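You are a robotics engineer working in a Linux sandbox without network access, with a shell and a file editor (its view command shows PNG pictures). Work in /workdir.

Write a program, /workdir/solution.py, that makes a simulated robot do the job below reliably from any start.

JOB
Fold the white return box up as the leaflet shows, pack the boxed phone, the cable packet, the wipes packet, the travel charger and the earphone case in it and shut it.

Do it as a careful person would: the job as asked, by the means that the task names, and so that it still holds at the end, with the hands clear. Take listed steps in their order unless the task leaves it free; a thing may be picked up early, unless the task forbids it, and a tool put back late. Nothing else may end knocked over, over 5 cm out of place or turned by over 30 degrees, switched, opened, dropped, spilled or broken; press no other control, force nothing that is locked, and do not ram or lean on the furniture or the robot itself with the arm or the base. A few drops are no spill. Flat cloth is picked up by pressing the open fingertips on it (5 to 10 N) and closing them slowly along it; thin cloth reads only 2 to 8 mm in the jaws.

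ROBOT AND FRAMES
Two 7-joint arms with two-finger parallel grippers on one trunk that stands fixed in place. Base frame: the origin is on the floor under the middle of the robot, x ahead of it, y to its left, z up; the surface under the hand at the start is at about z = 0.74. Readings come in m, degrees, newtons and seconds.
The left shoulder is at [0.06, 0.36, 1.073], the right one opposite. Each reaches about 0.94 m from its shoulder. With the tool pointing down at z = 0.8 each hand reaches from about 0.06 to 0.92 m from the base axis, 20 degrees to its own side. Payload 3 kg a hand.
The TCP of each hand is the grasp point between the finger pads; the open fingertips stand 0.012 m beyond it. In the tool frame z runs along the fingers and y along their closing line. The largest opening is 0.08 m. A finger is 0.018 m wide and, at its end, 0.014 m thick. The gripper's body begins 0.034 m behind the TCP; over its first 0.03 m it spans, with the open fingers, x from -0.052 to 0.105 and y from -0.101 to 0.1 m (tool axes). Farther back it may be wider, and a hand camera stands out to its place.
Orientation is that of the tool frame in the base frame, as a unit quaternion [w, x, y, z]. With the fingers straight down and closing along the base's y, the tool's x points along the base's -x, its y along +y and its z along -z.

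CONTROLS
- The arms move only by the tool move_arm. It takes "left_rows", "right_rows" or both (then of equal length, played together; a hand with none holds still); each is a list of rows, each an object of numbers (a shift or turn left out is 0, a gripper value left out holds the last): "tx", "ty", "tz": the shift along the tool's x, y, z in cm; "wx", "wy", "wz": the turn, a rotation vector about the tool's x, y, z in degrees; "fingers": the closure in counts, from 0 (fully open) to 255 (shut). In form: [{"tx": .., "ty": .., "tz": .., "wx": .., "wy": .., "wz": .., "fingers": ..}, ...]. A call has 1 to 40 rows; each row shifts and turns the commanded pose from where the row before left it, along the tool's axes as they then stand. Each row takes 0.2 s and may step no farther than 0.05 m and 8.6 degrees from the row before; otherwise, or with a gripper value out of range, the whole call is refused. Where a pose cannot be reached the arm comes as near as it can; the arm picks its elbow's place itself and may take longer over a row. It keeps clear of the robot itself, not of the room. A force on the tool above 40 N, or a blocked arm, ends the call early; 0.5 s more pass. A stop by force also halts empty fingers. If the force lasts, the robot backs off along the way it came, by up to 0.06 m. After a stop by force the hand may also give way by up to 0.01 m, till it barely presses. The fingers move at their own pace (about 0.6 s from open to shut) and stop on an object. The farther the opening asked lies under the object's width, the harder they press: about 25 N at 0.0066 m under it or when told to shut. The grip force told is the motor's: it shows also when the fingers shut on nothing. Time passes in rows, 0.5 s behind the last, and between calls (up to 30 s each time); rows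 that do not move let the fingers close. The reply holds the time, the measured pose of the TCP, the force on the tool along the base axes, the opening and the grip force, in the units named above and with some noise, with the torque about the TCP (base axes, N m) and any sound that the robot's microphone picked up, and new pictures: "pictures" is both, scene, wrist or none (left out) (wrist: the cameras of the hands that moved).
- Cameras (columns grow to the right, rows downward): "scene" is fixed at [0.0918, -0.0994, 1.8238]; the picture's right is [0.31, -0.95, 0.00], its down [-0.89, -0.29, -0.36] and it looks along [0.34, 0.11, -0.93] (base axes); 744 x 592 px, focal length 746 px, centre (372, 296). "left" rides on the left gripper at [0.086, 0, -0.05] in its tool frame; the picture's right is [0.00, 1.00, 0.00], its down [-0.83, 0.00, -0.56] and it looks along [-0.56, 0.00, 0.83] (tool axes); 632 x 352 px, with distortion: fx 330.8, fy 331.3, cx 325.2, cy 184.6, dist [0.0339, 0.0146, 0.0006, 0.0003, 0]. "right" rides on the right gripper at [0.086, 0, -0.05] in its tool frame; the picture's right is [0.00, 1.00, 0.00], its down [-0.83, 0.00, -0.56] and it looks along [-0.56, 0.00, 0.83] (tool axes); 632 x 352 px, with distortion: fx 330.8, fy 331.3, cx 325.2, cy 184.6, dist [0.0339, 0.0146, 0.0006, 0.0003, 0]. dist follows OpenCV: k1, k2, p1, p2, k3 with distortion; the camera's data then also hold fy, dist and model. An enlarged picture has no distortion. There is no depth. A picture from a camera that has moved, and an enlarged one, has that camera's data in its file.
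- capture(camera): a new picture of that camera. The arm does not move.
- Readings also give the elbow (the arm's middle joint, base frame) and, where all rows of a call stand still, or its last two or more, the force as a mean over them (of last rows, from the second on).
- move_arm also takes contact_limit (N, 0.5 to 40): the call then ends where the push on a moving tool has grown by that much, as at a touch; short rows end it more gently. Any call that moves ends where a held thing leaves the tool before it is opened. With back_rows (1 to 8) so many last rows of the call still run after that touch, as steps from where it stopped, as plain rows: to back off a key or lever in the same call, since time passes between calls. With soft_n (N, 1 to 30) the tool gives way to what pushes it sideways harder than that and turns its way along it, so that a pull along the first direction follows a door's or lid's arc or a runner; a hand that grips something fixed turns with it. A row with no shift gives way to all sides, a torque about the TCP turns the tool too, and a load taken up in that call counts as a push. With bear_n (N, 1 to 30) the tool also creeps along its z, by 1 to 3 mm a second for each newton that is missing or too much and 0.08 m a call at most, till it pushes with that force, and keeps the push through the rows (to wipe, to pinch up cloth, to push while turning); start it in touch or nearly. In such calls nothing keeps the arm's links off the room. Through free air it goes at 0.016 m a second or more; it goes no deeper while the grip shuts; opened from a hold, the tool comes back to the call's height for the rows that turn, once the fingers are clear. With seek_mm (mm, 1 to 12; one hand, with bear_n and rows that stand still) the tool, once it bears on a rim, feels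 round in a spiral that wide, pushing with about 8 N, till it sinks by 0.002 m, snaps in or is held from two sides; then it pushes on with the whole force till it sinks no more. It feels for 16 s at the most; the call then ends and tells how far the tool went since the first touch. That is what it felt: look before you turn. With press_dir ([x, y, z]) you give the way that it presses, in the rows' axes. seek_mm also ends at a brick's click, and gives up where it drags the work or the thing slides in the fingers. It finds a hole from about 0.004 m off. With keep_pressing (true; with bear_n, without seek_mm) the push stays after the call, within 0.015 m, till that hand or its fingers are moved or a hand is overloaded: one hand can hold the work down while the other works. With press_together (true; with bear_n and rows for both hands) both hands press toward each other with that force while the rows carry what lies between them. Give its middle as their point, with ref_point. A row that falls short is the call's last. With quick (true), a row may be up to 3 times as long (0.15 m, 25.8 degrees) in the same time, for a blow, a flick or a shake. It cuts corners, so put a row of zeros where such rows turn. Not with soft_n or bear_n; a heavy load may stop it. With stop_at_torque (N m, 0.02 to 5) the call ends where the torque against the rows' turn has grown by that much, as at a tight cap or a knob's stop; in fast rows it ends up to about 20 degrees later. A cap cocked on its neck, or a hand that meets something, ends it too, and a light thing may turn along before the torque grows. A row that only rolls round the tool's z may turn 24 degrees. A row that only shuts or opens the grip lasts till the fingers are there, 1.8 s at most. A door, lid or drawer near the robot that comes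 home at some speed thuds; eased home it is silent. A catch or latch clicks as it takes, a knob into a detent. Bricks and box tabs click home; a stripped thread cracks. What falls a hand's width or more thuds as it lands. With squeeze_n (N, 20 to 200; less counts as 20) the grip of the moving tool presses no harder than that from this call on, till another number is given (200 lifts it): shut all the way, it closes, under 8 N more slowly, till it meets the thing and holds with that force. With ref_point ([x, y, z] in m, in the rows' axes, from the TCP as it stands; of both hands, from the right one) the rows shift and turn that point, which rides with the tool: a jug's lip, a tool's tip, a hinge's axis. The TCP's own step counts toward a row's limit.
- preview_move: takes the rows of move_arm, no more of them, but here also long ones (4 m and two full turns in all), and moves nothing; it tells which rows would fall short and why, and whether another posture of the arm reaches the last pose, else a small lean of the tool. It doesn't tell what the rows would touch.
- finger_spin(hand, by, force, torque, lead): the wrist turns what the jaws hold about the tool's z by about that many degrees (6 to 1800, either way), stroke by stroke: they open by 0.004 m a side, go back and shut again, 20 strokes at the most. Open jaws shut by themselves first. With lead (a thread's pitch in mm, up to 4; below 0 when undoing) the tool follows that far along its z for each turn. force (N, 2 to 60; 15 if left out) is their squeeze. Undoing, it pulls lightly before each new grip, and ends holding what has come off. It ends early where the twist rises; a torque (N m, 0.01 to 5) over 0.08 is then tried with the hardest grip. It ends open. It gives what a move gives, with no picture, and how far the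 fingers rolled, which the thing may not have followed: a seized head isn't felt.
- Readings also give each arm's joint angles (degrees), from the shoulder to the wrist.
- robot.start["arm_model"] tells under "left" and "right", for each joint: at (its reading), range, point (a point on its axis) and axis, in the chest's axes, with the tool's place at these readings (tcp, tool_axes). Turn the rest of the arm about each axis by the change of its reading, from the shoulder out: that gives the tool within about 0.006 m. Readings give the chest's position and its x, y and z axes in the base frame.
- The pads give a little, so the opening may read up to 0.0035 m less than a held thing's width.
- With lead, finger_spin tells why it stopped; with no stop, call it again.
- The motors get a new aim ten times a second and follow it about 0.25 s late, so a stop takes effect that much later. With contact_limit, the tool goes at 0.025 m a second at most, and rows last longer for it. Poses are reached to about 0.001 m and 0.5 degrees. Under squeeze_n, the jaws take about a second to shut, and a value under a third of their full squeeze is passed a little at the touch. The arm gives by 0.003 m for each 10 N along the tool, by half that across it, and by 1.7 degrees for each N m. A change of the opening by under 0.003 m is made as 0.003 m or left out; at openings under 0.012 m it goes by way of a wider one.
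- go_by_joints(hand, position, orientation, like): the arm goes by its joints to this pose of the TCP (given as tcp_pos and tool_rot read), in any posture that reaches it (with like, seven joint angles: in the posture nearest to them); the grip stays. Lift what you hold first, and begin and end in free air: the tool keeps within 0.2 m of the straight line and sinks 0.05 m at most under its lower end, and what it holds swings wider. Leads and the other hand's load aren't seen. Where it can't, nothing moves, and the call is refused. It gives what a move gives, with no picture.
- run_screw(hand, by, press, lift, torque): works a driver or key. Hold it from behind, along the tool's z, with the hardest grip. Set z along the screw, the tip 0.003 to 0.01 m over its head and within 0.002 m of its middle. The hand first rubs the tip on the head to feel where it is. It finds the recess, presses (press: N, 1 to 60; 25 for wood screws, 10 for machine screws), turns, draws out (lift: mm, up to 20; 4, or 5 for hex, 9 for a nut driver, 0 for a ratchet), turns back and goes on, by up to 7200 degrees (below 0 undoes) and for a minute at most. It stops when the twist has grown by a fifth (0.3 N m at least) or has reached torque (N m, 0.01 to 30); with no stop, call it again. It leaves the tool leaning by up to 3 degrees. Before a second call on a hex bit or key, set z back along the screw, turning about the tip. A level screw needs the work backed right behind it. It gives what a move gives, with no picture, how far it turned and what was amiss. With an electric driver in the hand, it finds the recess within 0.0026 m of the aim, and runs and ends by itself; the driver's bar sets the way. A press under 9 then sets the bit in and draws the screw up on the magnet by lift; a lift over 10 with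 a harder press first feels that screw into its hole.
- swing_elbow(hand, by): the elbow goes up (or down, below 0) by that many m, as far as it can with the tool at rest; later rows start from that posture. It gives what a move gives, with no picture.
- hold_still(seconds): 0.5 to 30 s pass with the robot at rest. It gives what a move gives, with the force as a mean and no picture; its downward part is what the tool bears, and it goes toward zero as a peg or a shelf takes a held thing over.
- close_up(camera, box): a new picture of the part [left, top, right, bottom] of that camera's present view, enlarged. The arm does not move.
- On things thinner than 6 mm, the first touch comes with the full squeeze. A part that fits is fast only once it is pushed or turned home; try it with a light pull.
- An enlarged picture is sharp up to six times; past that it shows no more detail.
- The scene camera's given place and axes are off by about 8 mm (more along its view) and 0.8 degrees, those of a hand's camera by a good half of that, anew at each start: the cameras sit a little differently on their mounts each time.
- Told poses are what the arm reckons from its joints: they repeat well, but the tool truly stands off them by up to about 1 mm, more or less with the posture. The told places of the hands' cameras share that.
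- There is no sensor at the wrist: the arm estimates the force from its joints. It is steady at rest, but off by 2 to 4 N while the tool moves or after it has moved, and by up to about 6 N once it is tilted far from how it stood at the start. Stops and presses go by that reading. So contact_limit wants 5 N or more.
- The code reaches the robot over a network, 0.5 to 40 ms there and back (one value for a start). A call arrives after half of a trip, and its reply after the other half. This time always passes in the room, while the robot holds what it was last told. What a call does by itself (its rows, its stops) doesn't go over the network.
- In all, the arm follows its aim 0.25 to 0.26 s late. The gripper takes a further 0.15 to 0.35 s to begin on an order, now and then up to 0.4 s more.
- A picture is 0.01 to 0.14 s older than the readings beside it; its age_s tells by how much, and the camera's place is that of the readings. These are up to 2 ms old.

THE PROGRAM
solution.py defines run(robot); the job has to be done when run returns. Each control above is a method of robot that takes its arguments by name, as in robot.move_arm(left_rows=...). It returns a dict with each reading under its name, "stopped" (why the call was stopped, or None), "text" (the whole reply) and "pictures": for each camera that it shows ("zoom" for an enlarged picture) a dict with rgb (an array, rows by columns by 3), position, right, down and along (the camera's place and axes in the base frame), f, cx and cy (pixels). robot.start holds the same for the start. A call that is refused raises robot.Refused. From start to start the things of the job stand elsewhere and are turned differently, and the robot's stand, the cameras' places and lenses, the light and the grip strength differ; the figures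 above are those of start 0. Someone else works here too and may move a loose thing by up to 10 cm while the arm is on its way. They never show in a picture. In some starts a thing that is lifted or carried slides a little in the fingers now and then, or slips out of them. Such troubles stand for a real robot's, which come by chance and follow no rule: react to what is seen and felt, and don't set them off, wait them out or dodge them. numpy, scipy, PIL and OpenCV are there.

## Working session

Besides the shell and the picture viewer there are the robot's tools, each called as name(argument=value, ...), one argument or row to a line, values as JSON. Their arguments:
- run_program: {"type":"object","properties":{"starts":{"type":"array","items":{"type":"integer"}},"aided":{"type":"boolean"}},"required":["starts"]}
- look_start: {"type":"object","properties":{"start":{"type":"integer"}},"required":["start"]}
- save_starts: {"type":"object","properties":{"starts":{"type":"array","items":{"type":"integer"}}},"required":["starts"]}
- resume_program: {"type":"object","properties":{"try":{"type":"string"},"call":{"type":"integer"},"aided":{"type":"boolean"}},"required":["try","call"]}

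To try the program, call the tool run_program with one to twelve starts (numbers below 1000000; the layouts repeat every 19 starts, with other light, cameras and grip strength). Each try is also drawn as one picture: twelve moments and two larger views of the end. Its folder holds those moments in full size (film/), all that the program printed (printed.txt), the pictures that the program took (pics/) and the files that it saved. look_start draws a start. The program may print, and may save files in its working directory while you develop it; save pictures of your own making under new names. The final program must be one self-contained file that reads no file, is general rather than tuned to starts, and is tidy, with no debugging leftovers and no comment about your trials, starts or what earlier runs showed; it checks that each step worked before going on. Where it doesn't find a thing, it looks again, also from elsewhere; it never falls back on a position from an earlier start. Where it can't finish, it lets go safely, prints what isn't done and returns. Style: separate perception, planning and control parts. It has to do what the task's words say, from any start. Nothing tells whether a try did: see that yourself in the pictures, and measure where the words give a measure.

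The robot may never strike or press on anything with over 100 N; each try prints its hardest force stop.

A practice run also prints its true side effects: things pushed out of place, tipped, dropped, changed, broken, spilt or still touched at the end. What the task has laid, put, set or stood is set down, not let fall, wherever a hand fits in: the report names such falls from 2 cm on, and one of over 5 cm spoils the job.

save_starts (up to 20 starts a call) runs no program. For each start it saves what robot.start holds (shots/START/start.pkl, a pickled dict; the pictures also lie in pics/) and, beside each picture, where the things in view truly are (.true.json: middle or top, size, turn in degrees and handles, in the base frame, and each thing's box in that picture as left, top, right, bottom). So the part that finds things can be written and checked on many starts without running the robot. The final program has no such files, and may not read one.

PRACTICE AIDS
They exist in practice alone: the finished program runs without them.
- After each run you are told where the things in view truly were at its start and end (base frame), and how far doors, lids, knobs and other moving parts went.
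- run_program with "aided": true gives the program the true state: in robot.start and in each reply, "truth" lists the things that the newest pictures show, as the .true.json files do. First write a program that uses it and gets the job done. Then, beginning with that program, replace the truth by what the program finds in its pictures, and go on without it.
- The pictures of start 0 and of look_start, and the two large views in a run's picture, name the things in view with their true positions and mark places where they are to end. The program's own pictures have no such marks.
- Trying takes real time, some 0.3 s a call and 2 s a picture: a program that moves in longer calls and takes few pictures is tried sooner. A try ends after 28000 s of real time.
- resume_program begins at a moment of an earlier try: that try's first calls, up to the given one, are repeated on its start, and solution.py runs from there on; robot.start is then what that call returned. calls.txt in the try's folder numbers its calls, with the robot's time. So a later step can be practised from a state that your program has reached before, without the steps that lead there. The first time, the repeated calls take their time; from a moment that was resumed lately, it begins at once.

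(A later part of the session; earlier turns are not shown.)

View /workdir/pics/all0.png

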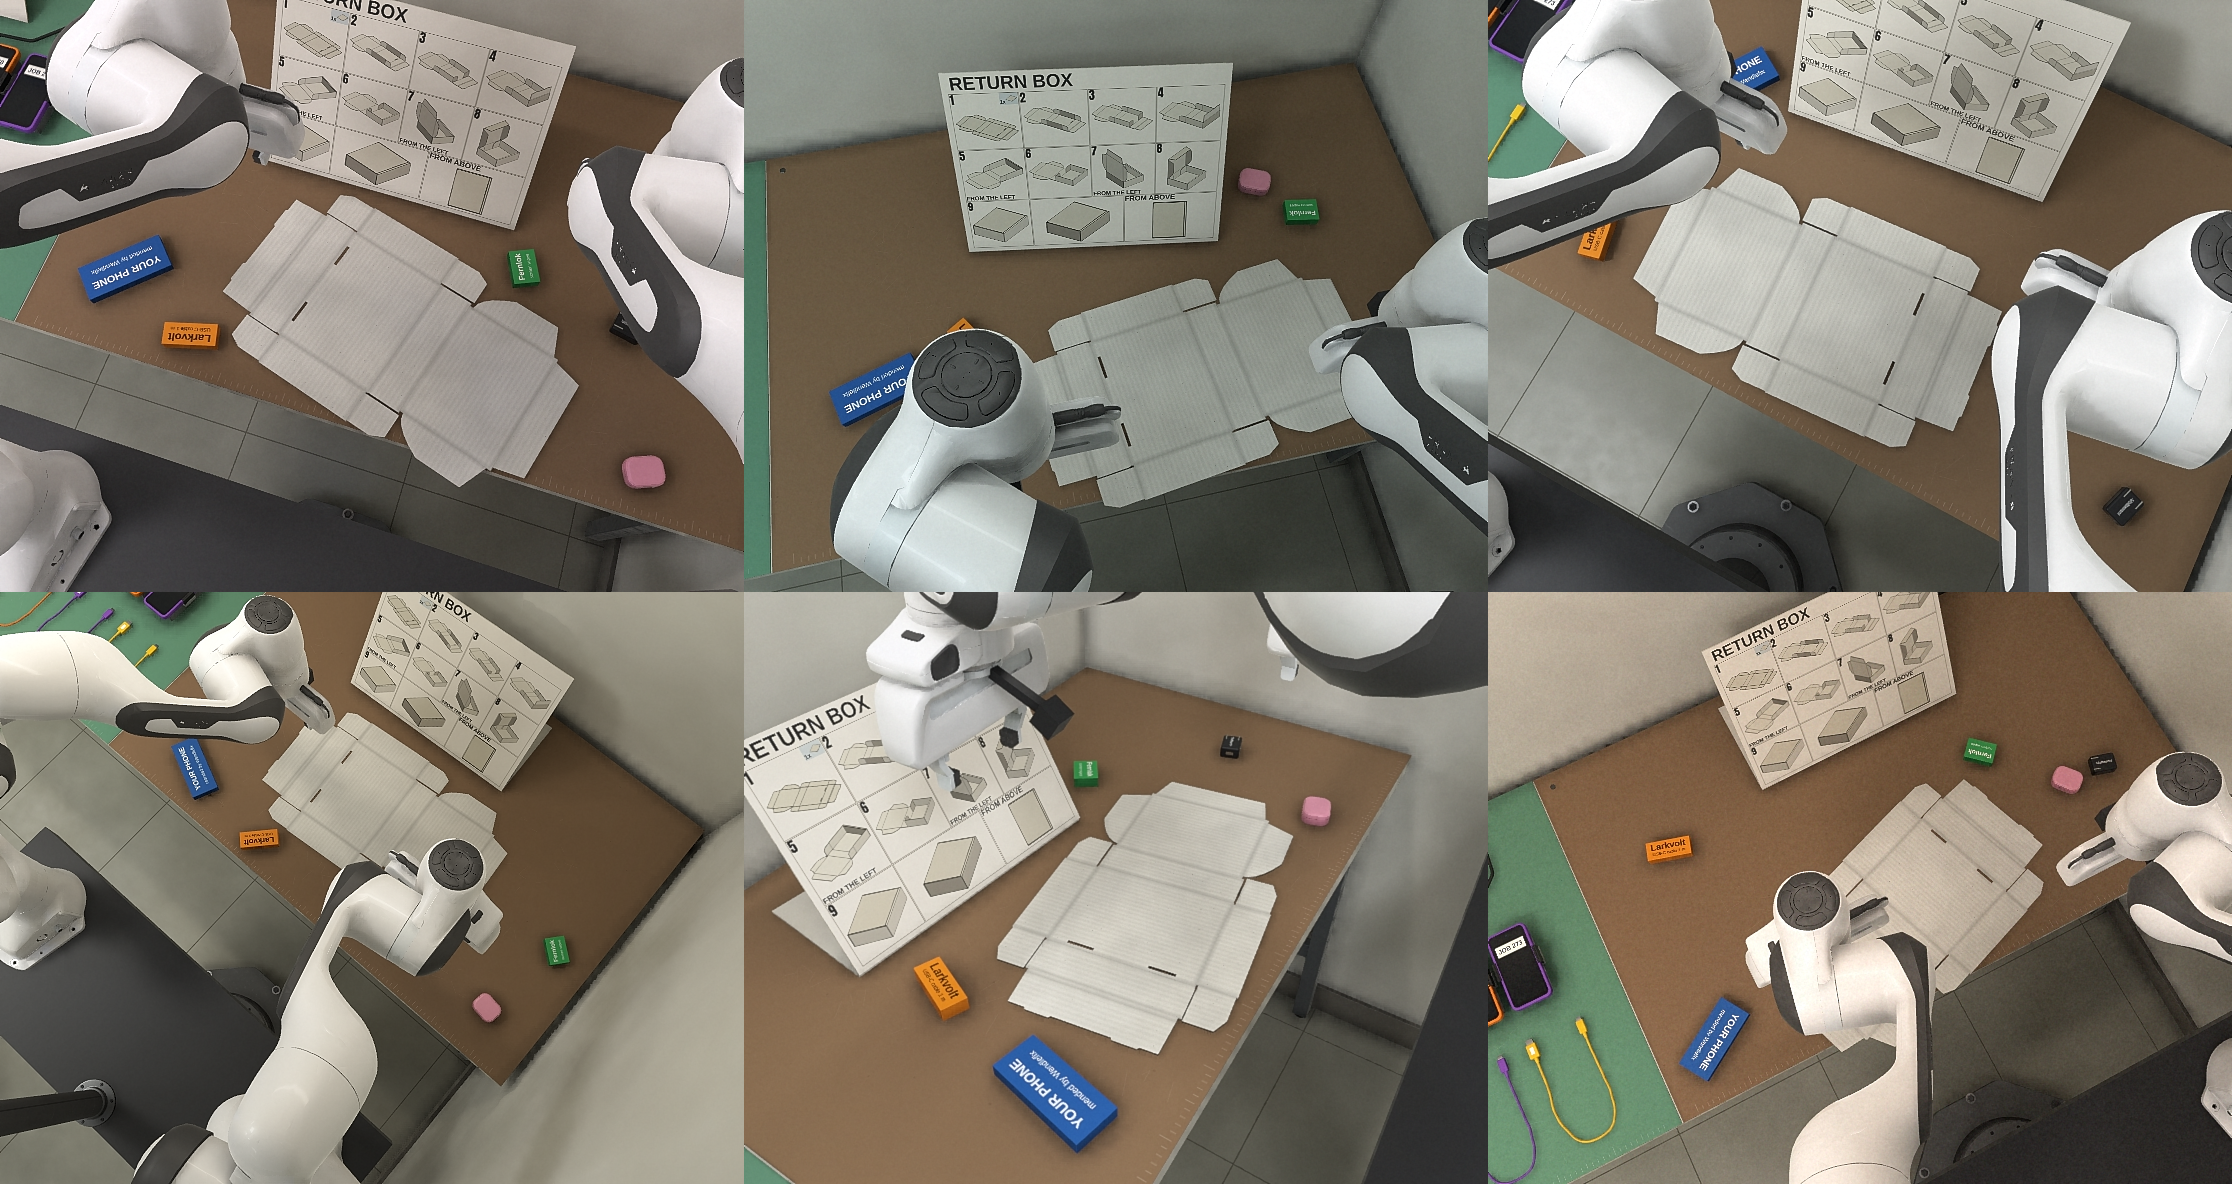

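View /workdir/pics/all1.png

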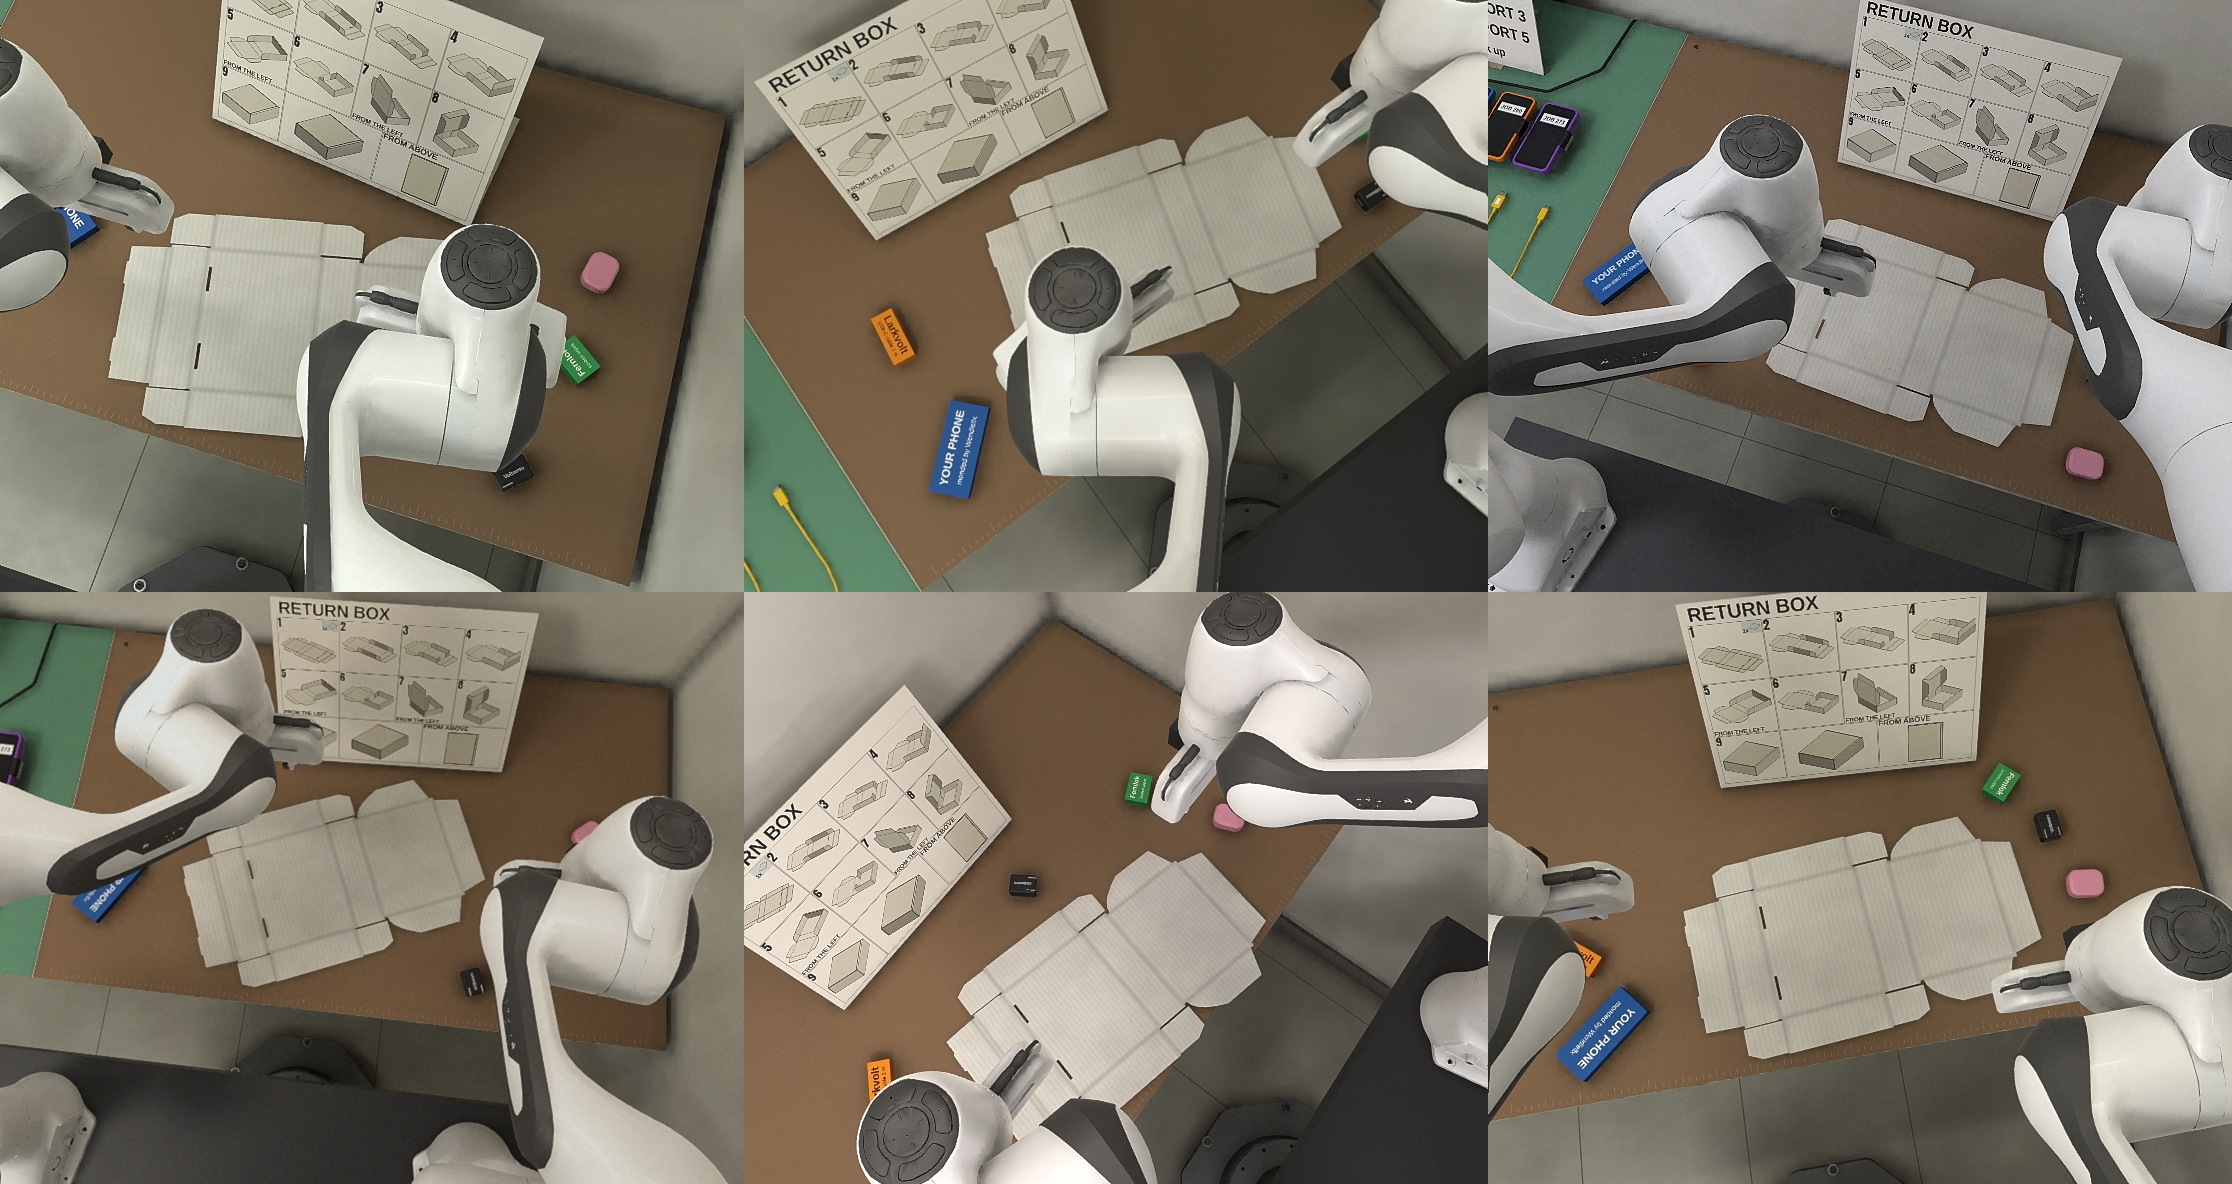

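View /workdir/pics/all2.png

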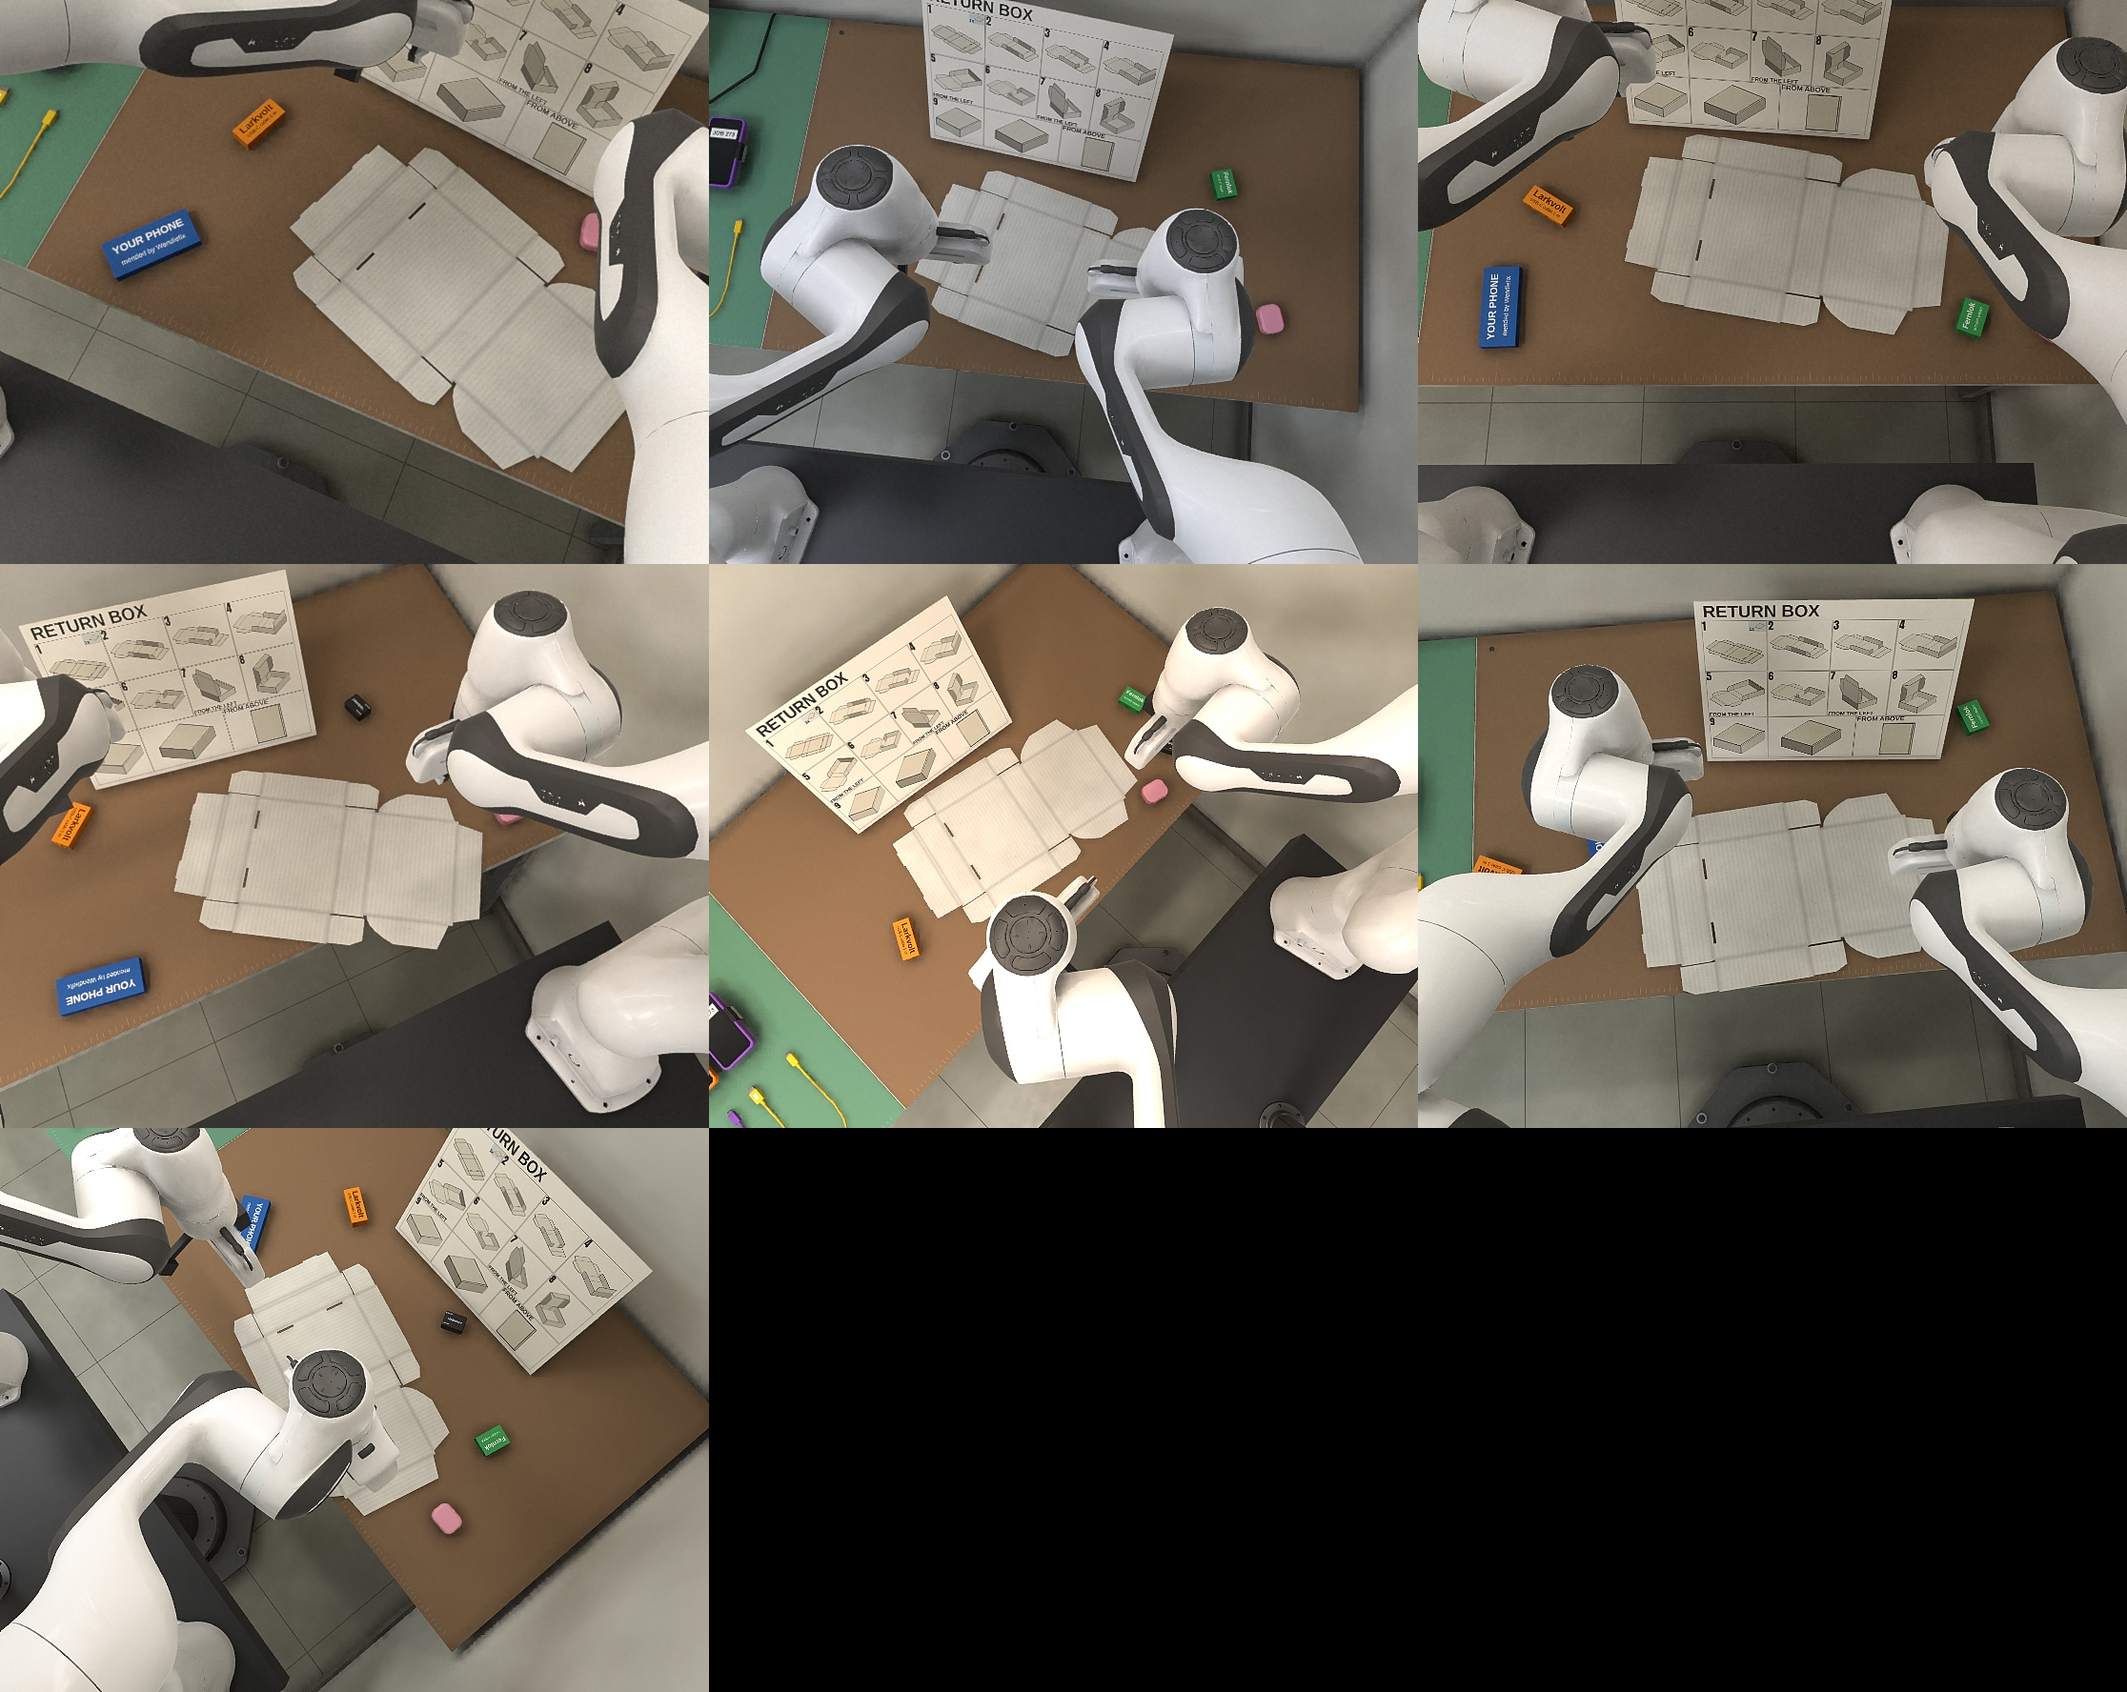

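```bash
cd /workdir; python3 -c "
import json,pickle
for s in range(19):
    T={}
    for c in ['scene','left','right']:
        for t in json.load(open(f'shots/{s}/pics/000_{c}.true.json'))['things']: T[t['name']]=t
    st=pickle.load(open(f'shots/{s}/start.pkl','rb'))
    b=T.get('white return box')
    print(s,b['centre'],b['size'],b['yaw'],T.get('white return box inside',{}).get('size'), 'cam',st['pictures']['scene']['position'],st['pictures']['scene']['f'],st['pictures']['scene']['rgb'].shape, st['chest position'])
    for n in ['boxed phone','cable packet','wipes packet','travel charger','earphone case']:
        if n in T: print('     ',n,T[n]['centre'],T[n]['size'],T[n]['yaw'])
    print('     ',[n for n in T if not n.startswith('white') and n not in ['boxed phone','cable packet','wipes packet','travel charger','earphone case']])
"
```

```text
0 [0.462, 0.033, 0.741] [0.203, 0.163, 0.003] 163.0 [0.176, 0.126] cam [ 0.0918 -0.0994  1.8238] 746.0 (592, 744, 3) [-0.0001, 0.0001, 1.073]
      boxed phone [0.413, 0.399, 0.748] [0.132, 0.058, 0.017] 134.0
      cable packet [0.342, 0.261, 0.75] [0.08, 0.034, 0.02] 105.0
      wipes packet [0.598, -0.187, 0.749] [0.055, 0.04, 0.018] 23.0
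      travel charger [0.551, -0.36, 0.751] [0.046, 0.034, 0.022] -103.0
      earphone case [0.347, -0.419, 0.751] [0.054, 0.042, 0.022] 111.0
      []
1 [0.534, -0.162, 0.741] [0.203, 0.163, 0.003] -173.0 [0.176, 0.126] cam [ 0.2653 -0.0177  1.7922] 678.3 (592, 744, 3) [0.0, -0.0001, 1.0729]
      boxed phone [0.616, 0.263, 0.748] [0.132, 0.058, 0.017] 107.0
      cable packet [0.659, 0.112, 0.75] [0.08, 0.034, 0.02] -147.0
      wipes packet [0.782, -0.472, 0.749] [0.055, 0.04, 0.018] 80.0
      travel charger [0.514, -0.587, 0.751] [0.046, 0.034, 0.022] 74.0
      earphone case [0.856, -0.411, 0.751] [0.054, 0.042, 0.022] 65.0
      []
2 [0.573, -0.007, 0.741] [0.203, 0.163, 0.003] 4.0 [0.176, 0.126] cam [ 0.4036 -0.1013  1.8341] 742.2 (592, 744, 3) [0.0, 0.0, 1.0729]
      boxed phone [0.816, 0.343, 0.748] [0.132, 0.058, 0.017] -33.0
      cable packet [0.505, 0.399, 0.75] [0.08, 0.034, 0.02] 13.0
      wipes packet [0.612, -0.268, 0.749] [0.055, 0.04, 0.018] -14.0
      travel charger [0.509, -0.461, 0.751] [0.046, 0.034, 0.022] 161.0
      earphone case [0.779, -0.36, 0.751] [0.054, 0.042, 0.022] -122.0
      []
3 [0.659, 0.028, 0.741] [0.203, 0.163, 0.003] -175.0 [0.176, 0.126] cam [ 0.2711 -0.3609  2.1691] 694.9 (592, 744, 3) [0.0001, 0.0, 1.0731]
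      boxed phone [0.47, 0.34, 0.748] [0.132, 0.058, 0.017] 66.0
      cable packet [0.443, 0.12, 0.75] [0.08, 0.034, 0.02] 137.0
      wipes packet [0.667, -0.501, 0.749] [0.055, 0.04, 0.018] 50.0
      travel charger [0.496, -0.298, 0.751] [0.046, 0.034, 0.022] -125.0
      earphone case [0.484, -0.466, 0.751] [0.054, 0.042, 0.022] -98.0
      []
4 [0.526, -0.009, 0.741] [0.203, 0.163, 0.003] -171.0 [0.176, 0.126] cam [0.185  0.5941 1.4012] 714.6 (592, 744, 3) [-0.0, -0.0001, 1.073]
      boxed phone [0.472, 0.268, 0.748] [0.132, 0.058, 0.017] -12.0
      cable packet [0.668, 0.226, 0.75] [0.08, 0.034, 0.02] 157.0
      wipes packet [0.788, -0.262, 0.749] [0.055, 0.04, 0.018] 125.0
      travel charger [0.615, -0.471, 0.751] [0.046, 0.034, 0.022] 108.0
      earphone case [0.416, -0.361, 0.751] [0.054, 0.042, 0.022] 107.0
      ['leaflet']
5 [0.607, -0.047, 0.741] [0.203, 0.163, 0.003] 20.0 [0.176, 0.126] cam [0.3221 0.2517 2.1766] 813.3 (592, 744, 3) [0.0002, -0.0, 1.0731]
      boxed phone [0.537, 0.422, 0.748] [0.132, 0.058, 0.017] 122.0
      cable packet [0.886, 0.354, 0.75] [0.08, 0.034, 0.02] -106.0
      wipes packet [0.795, -0.247, 0.749] [0.055, 0.04, 0.018] 48.0
      travel charger [0.667, -0.439, 0.751] [0.046, 0.034, 0.022] -106.0
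      earphone case [0.67, -0.363, 0.751] [0.054, 0.042, 0.022] -140.0
      []
6 [0.575, -0.014, 0.741] [0.203, 0.163, 0.003] -168.0 [0.176, 0.126] cam [ 0.3419 -0.2581  1.8357] 811.9 (592, 744, 3) [-0.0, 0.0002, 1.0731]
      boxed phone [0.653, 0.319, 0.748] [0.132, 0.058, 0.017] -126.0
      wipes packet [0.649, -0.449, 0.749] [0.055, 0.04, 0.018] 53.0
      travel charger [0.478, -0.405, 0.751] [0.046, 0.034, 0.022] -48.0
      earphone case [0.782, -0.454, 0.751] [0.054, 0.042, 0.022] 167.0
      []
7 [0.617, -0.097, 0.741] [0.203, 0.163, 0.003] 163.0 [0.176, 0.126] cam [0.3672 0.0941 1.8593] 746.3 (592, 744, 3) [0.0001, 0.0001, 1.073]
      boxed phone [0.515, 0.273, 0.748] [0.132, 0.058, 0.017] -48.0
      cable packet [0.71, 0.261, 0.75] [0.08, 0.034, 0.02] 173.0
      wipes packet [0.556, -0.524, 0.749] [0.055, 0.04, 0.018] 81.0
      travel charger [0.454, -0.46, 0.751] [0.046, 0.034, 0.022] 85.0
      earphone case [0.453, -0.599, 0.751] [0.054, 0.042, 0.022] -152.0
      []
8 [0.502, -0.014, 0.741] [0.203, 0.163, 0.003] 177.0 [0.176, 0.126] cam [ 0.1136 -0.1265  1.8414] 682.1 (592, 744, 3) [-0.0001, -0.0, 1.0731]
      boxed phone [0.452, 0.429, 0.748] [0.132, 0.058, 0.017] -30.0
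      cable packet [0.37, 0.25, 0.75] [0.08, 0.034, 0.02] -161.0
      wipes packet [0.507, -0.411, 0.749] [0.055, 0.04, 0.018] -101.0
      travel charger [0.595, -0.471, 0.751] [0.046, 0.034, 0.022] -32.0
      earphone case [0.358, -0.402, 0.751] [0.054, 0.042, 0.022] -89.0
      []
9 [0.499, -0.012, 0.741] [0.203, 0.163, 0.003] -157.0 [0.176, 0.126] cam [ 0.2556 -0.1612  1.8566] 621.2 (592, 744, 3) [0.0, 0.0002, 1.0731]
      boxed phone [0.463, 0.325, 0.748] [0.132, 0.058, 0.017] 149.0
      cable packet [0.72, 0.129, 0.75] [0.08, 0.034, 0.02] 174.0
      wipes packet [0.488, -0.516, 0.749] [0.055, 0.04, 0.018] 110.0
      travel charger [0.364, -0.34, 0.751] [0.046, 0.034, 0.022] 20.0
      earphone case [0.656, -0.532, 0.751] [0.054, 0.042, 0.022] 131.0
      ['leaflet']
10 [0.554, 0.002, 0.741] [0.203, 0.163, 0.003] 167.0 [0.176, 0.126] cam [0.3879 0.114  1.8283] 677.6 (592, 744, 3) [-0.0001, -0.0, 1.0729]
      boxed phone [0.466, 0.348, 0.748] [0.132, 0.058, 0.017] -63.0
      cable packet [0.722, 0.277, 0.75] [0.08, 0.034, 0.02] -42.0
      wipes packet [0.713, -0.371, 0.749] [0.055, 0.04, 0.018] -65.0
      travel charger [0.76, -0.106, 0.751] [0.046, 0.034, 0.022] 34.0
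      earphone case [0.553, -0.421, 0.751] [0.054, 0.042, 0.022] 22.0
      []
11 [0.616, -0.077, 0.741] [0.203, 0.163, 0.003] -176.0 [0.176, 0.126] cam [ 0.4013 -0.1069  1.8094] 699.8 (592, 744, 3) [0.0001, -0.0001, 1.073]
      boxed phone [0.53, 0.256, 0.748] [0.132, 0.058, 0.017] 130.0
      cable packet [0.654, 0.288, 0.75] [0.08, 0.034, 0.02] -129.0
      wipes packet [0.818, -0.409, 0.749] [0.055, 0.04, 0.018] 137.0
      travel charger [0.734, -0.466, 0.751] [0.046, 0.034, 0.022] 2.0
      earphone case [0.632, -0.5, 0.751] [0.054, 0.042, 0.022] -98.0
      []
12 [0.515, -0.162, 0.741] [0.203, 0.163, 0.003] 159.0 [0.176, 0.126] cam [ 0.1206 -0.194   1.8132] 813.3 (592, 744, 3) [-0.0001, -0.0, 1.0729]
      boxed phone [0.388, 0.224, 0.748] [0.132, 0.058, 0.017] -41.0
      cable packet [0.629, 0.165, 0.75] [0.08, 0.034, 0.02] -21.0
      travel charger [0.718, -0.523, 0.751] [0.046, 0.034, 0.022] -114.0
      earphone case [0.663, -0.368, 0.751] [0.054, 0.042, 0.022] -171.0
      ['leaflet']
13 [0.556, -0.044, 0.741] [0.203, 0.163, 0.003] 166.0 [0.176, 0.126] cam [ 0.2943 -0.1406  1.8357] 614.4 (592, 744, 3) [-0.0001, -0.0001, 1.073]
      boxed phone [0.477, 0.338, 0.748] [0.132, 0.058, 0.017] -108.0
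      cable packet [0.643, 0.203, 0.75] [0.08, 0.034, 0.02] -168.0
      wipes packet [0.748, -0.413, 0.749] [0.055, 0.04, 0.018] -164.0
      travel charger [0.643, -0.407, 0.751] [0.046, 0.034, 0.022] 39.0
      earphone case [0.49, -0.513, 0.751] [0.054, 0.042, 0.022] -164.0
      []
14 [0.55, -0.051, 0.741] [0.203, 0.163, 0.003] 170.0 [0.176, 0.126] cam [ 0.1492 -0.0775  1.8435] 720.5 (592, 744, 3) [0.0001, 0.0001, 1.0728]
      boxed phone [0.409, 0.349, 0.748] [0.132, 0.058, 0.017] 2.0
      cable packet [0.583, 0.284, 0.75] [0.08, 0.034, 0.02] -122.0
      wipes packet [0.39, -0.413, 0.749] [0.055, 0.04, 0.018] -21.0
      travel charger [0.553, -0.462, 0.751] [0.046, 0.034, 0.022] -19.0
      []
15 [0.502, -0.052, 0.741] [0.203, 0.163, 0.003] 148.0 [0.176, 0.126] cam [0.0971 0.0447 1.7568] 636.8 (592, 744, 3) [0.0001, 0.0, 1.0729]
      boxed phone [0.416, 0.318, 0.748] [0.132, 0.058, 0.017] 82.0
      cable packet [0.71, 0.284, 0.75] [0.08, 0.034, 0.02] 135.0
      wipes packet [0.57, -0.401, 0.749] [0.055, 0.04, 0.018] -27.0
      travel charger [0.729, -0.284, 0.751] [0.046, 0.034, 0.022] 16.0
      earphone case [0.411, -0.441, 0.751] [0.054, 0.042, 0.022] -91.0
      []
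16 [0.658, -0.026, 0.741] [0.203, 0.163, 0.003] 167.0 [0.176, 0.126] cam [0.3803 0.043  1.775 ] 506.3 (592, 744, 3) [0.0001, 0.0, 1.0731]
      boxed phone [0.445, 0.119, 0.748] [0.132, 0.058, 0.017] 94.0
      cable packet [0.62, 0.255, 0.75] [0.08, 0.034, 0.02] 154.0
      wipes packet [0.641, -0.467, 0.749] [0.055, 0.04, 0.018] -170.0
      travel charger [0.514, -0.437, 0.751] [0.046, 0.034, 0.022] 24.0
      earphone case [0.461, -0.335, 0.751] [0.054, 0.042, 0.022] 76.0
      []
17 [0.542, 0.0, 0.741] [0.203, 0.163, 0.003] -176.0 [0.176, 0.126] cam [ 0.317  -0.0162  1.9175] 722.0 (592, 744, 3) [-0.0, 0.0001, 1.0731]
      boxed phone [0.682, 0.251, 0.748] [0.132, 0.058, 0.017] 8.0
      cable packet [0.617, 0.43, 0.75] [0.08, 0.034, 0.02] 65.0
      wipes packet [0.829, -0.428, 0.749] [0.055, 0.04, 0.018] 16.0
      travel charger [0.55, -0.402, 0.751] [0.046, 0.034, 0.022] 107.0
      earphone case [0.468, -0.418, 0.751] [0.054, 0.042, 0.022] -103.0
      []
18 [0.611, -0.036, 0.741] [0.203, 0.163, 0.003] 168.0 [0.176, 0.126] cam [ 0.4518 -0.3533  1.7796] 565.4 (592, 744, 3) [0.0, 0.0, 1.0731]
      boxed phone [0.649, 0.28, 0.748] [0.132, 0.058, 0.017] -143.0
      cable packet [0.853, 0.173, 0.75] [0.08, 0.034, 0.02] -115.0
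      wipes packet [0.746, -0.388, 0.749] [0.055, 0.04, 0.018] 170.0
      travel charger [0.847, -0.157, 0.751] [0.046, 0.034, 0.022] -59.0
      earphone case [0.581, -0.445, 0.751] [0.054, 0.042, 0.022] 91.0
      []
```

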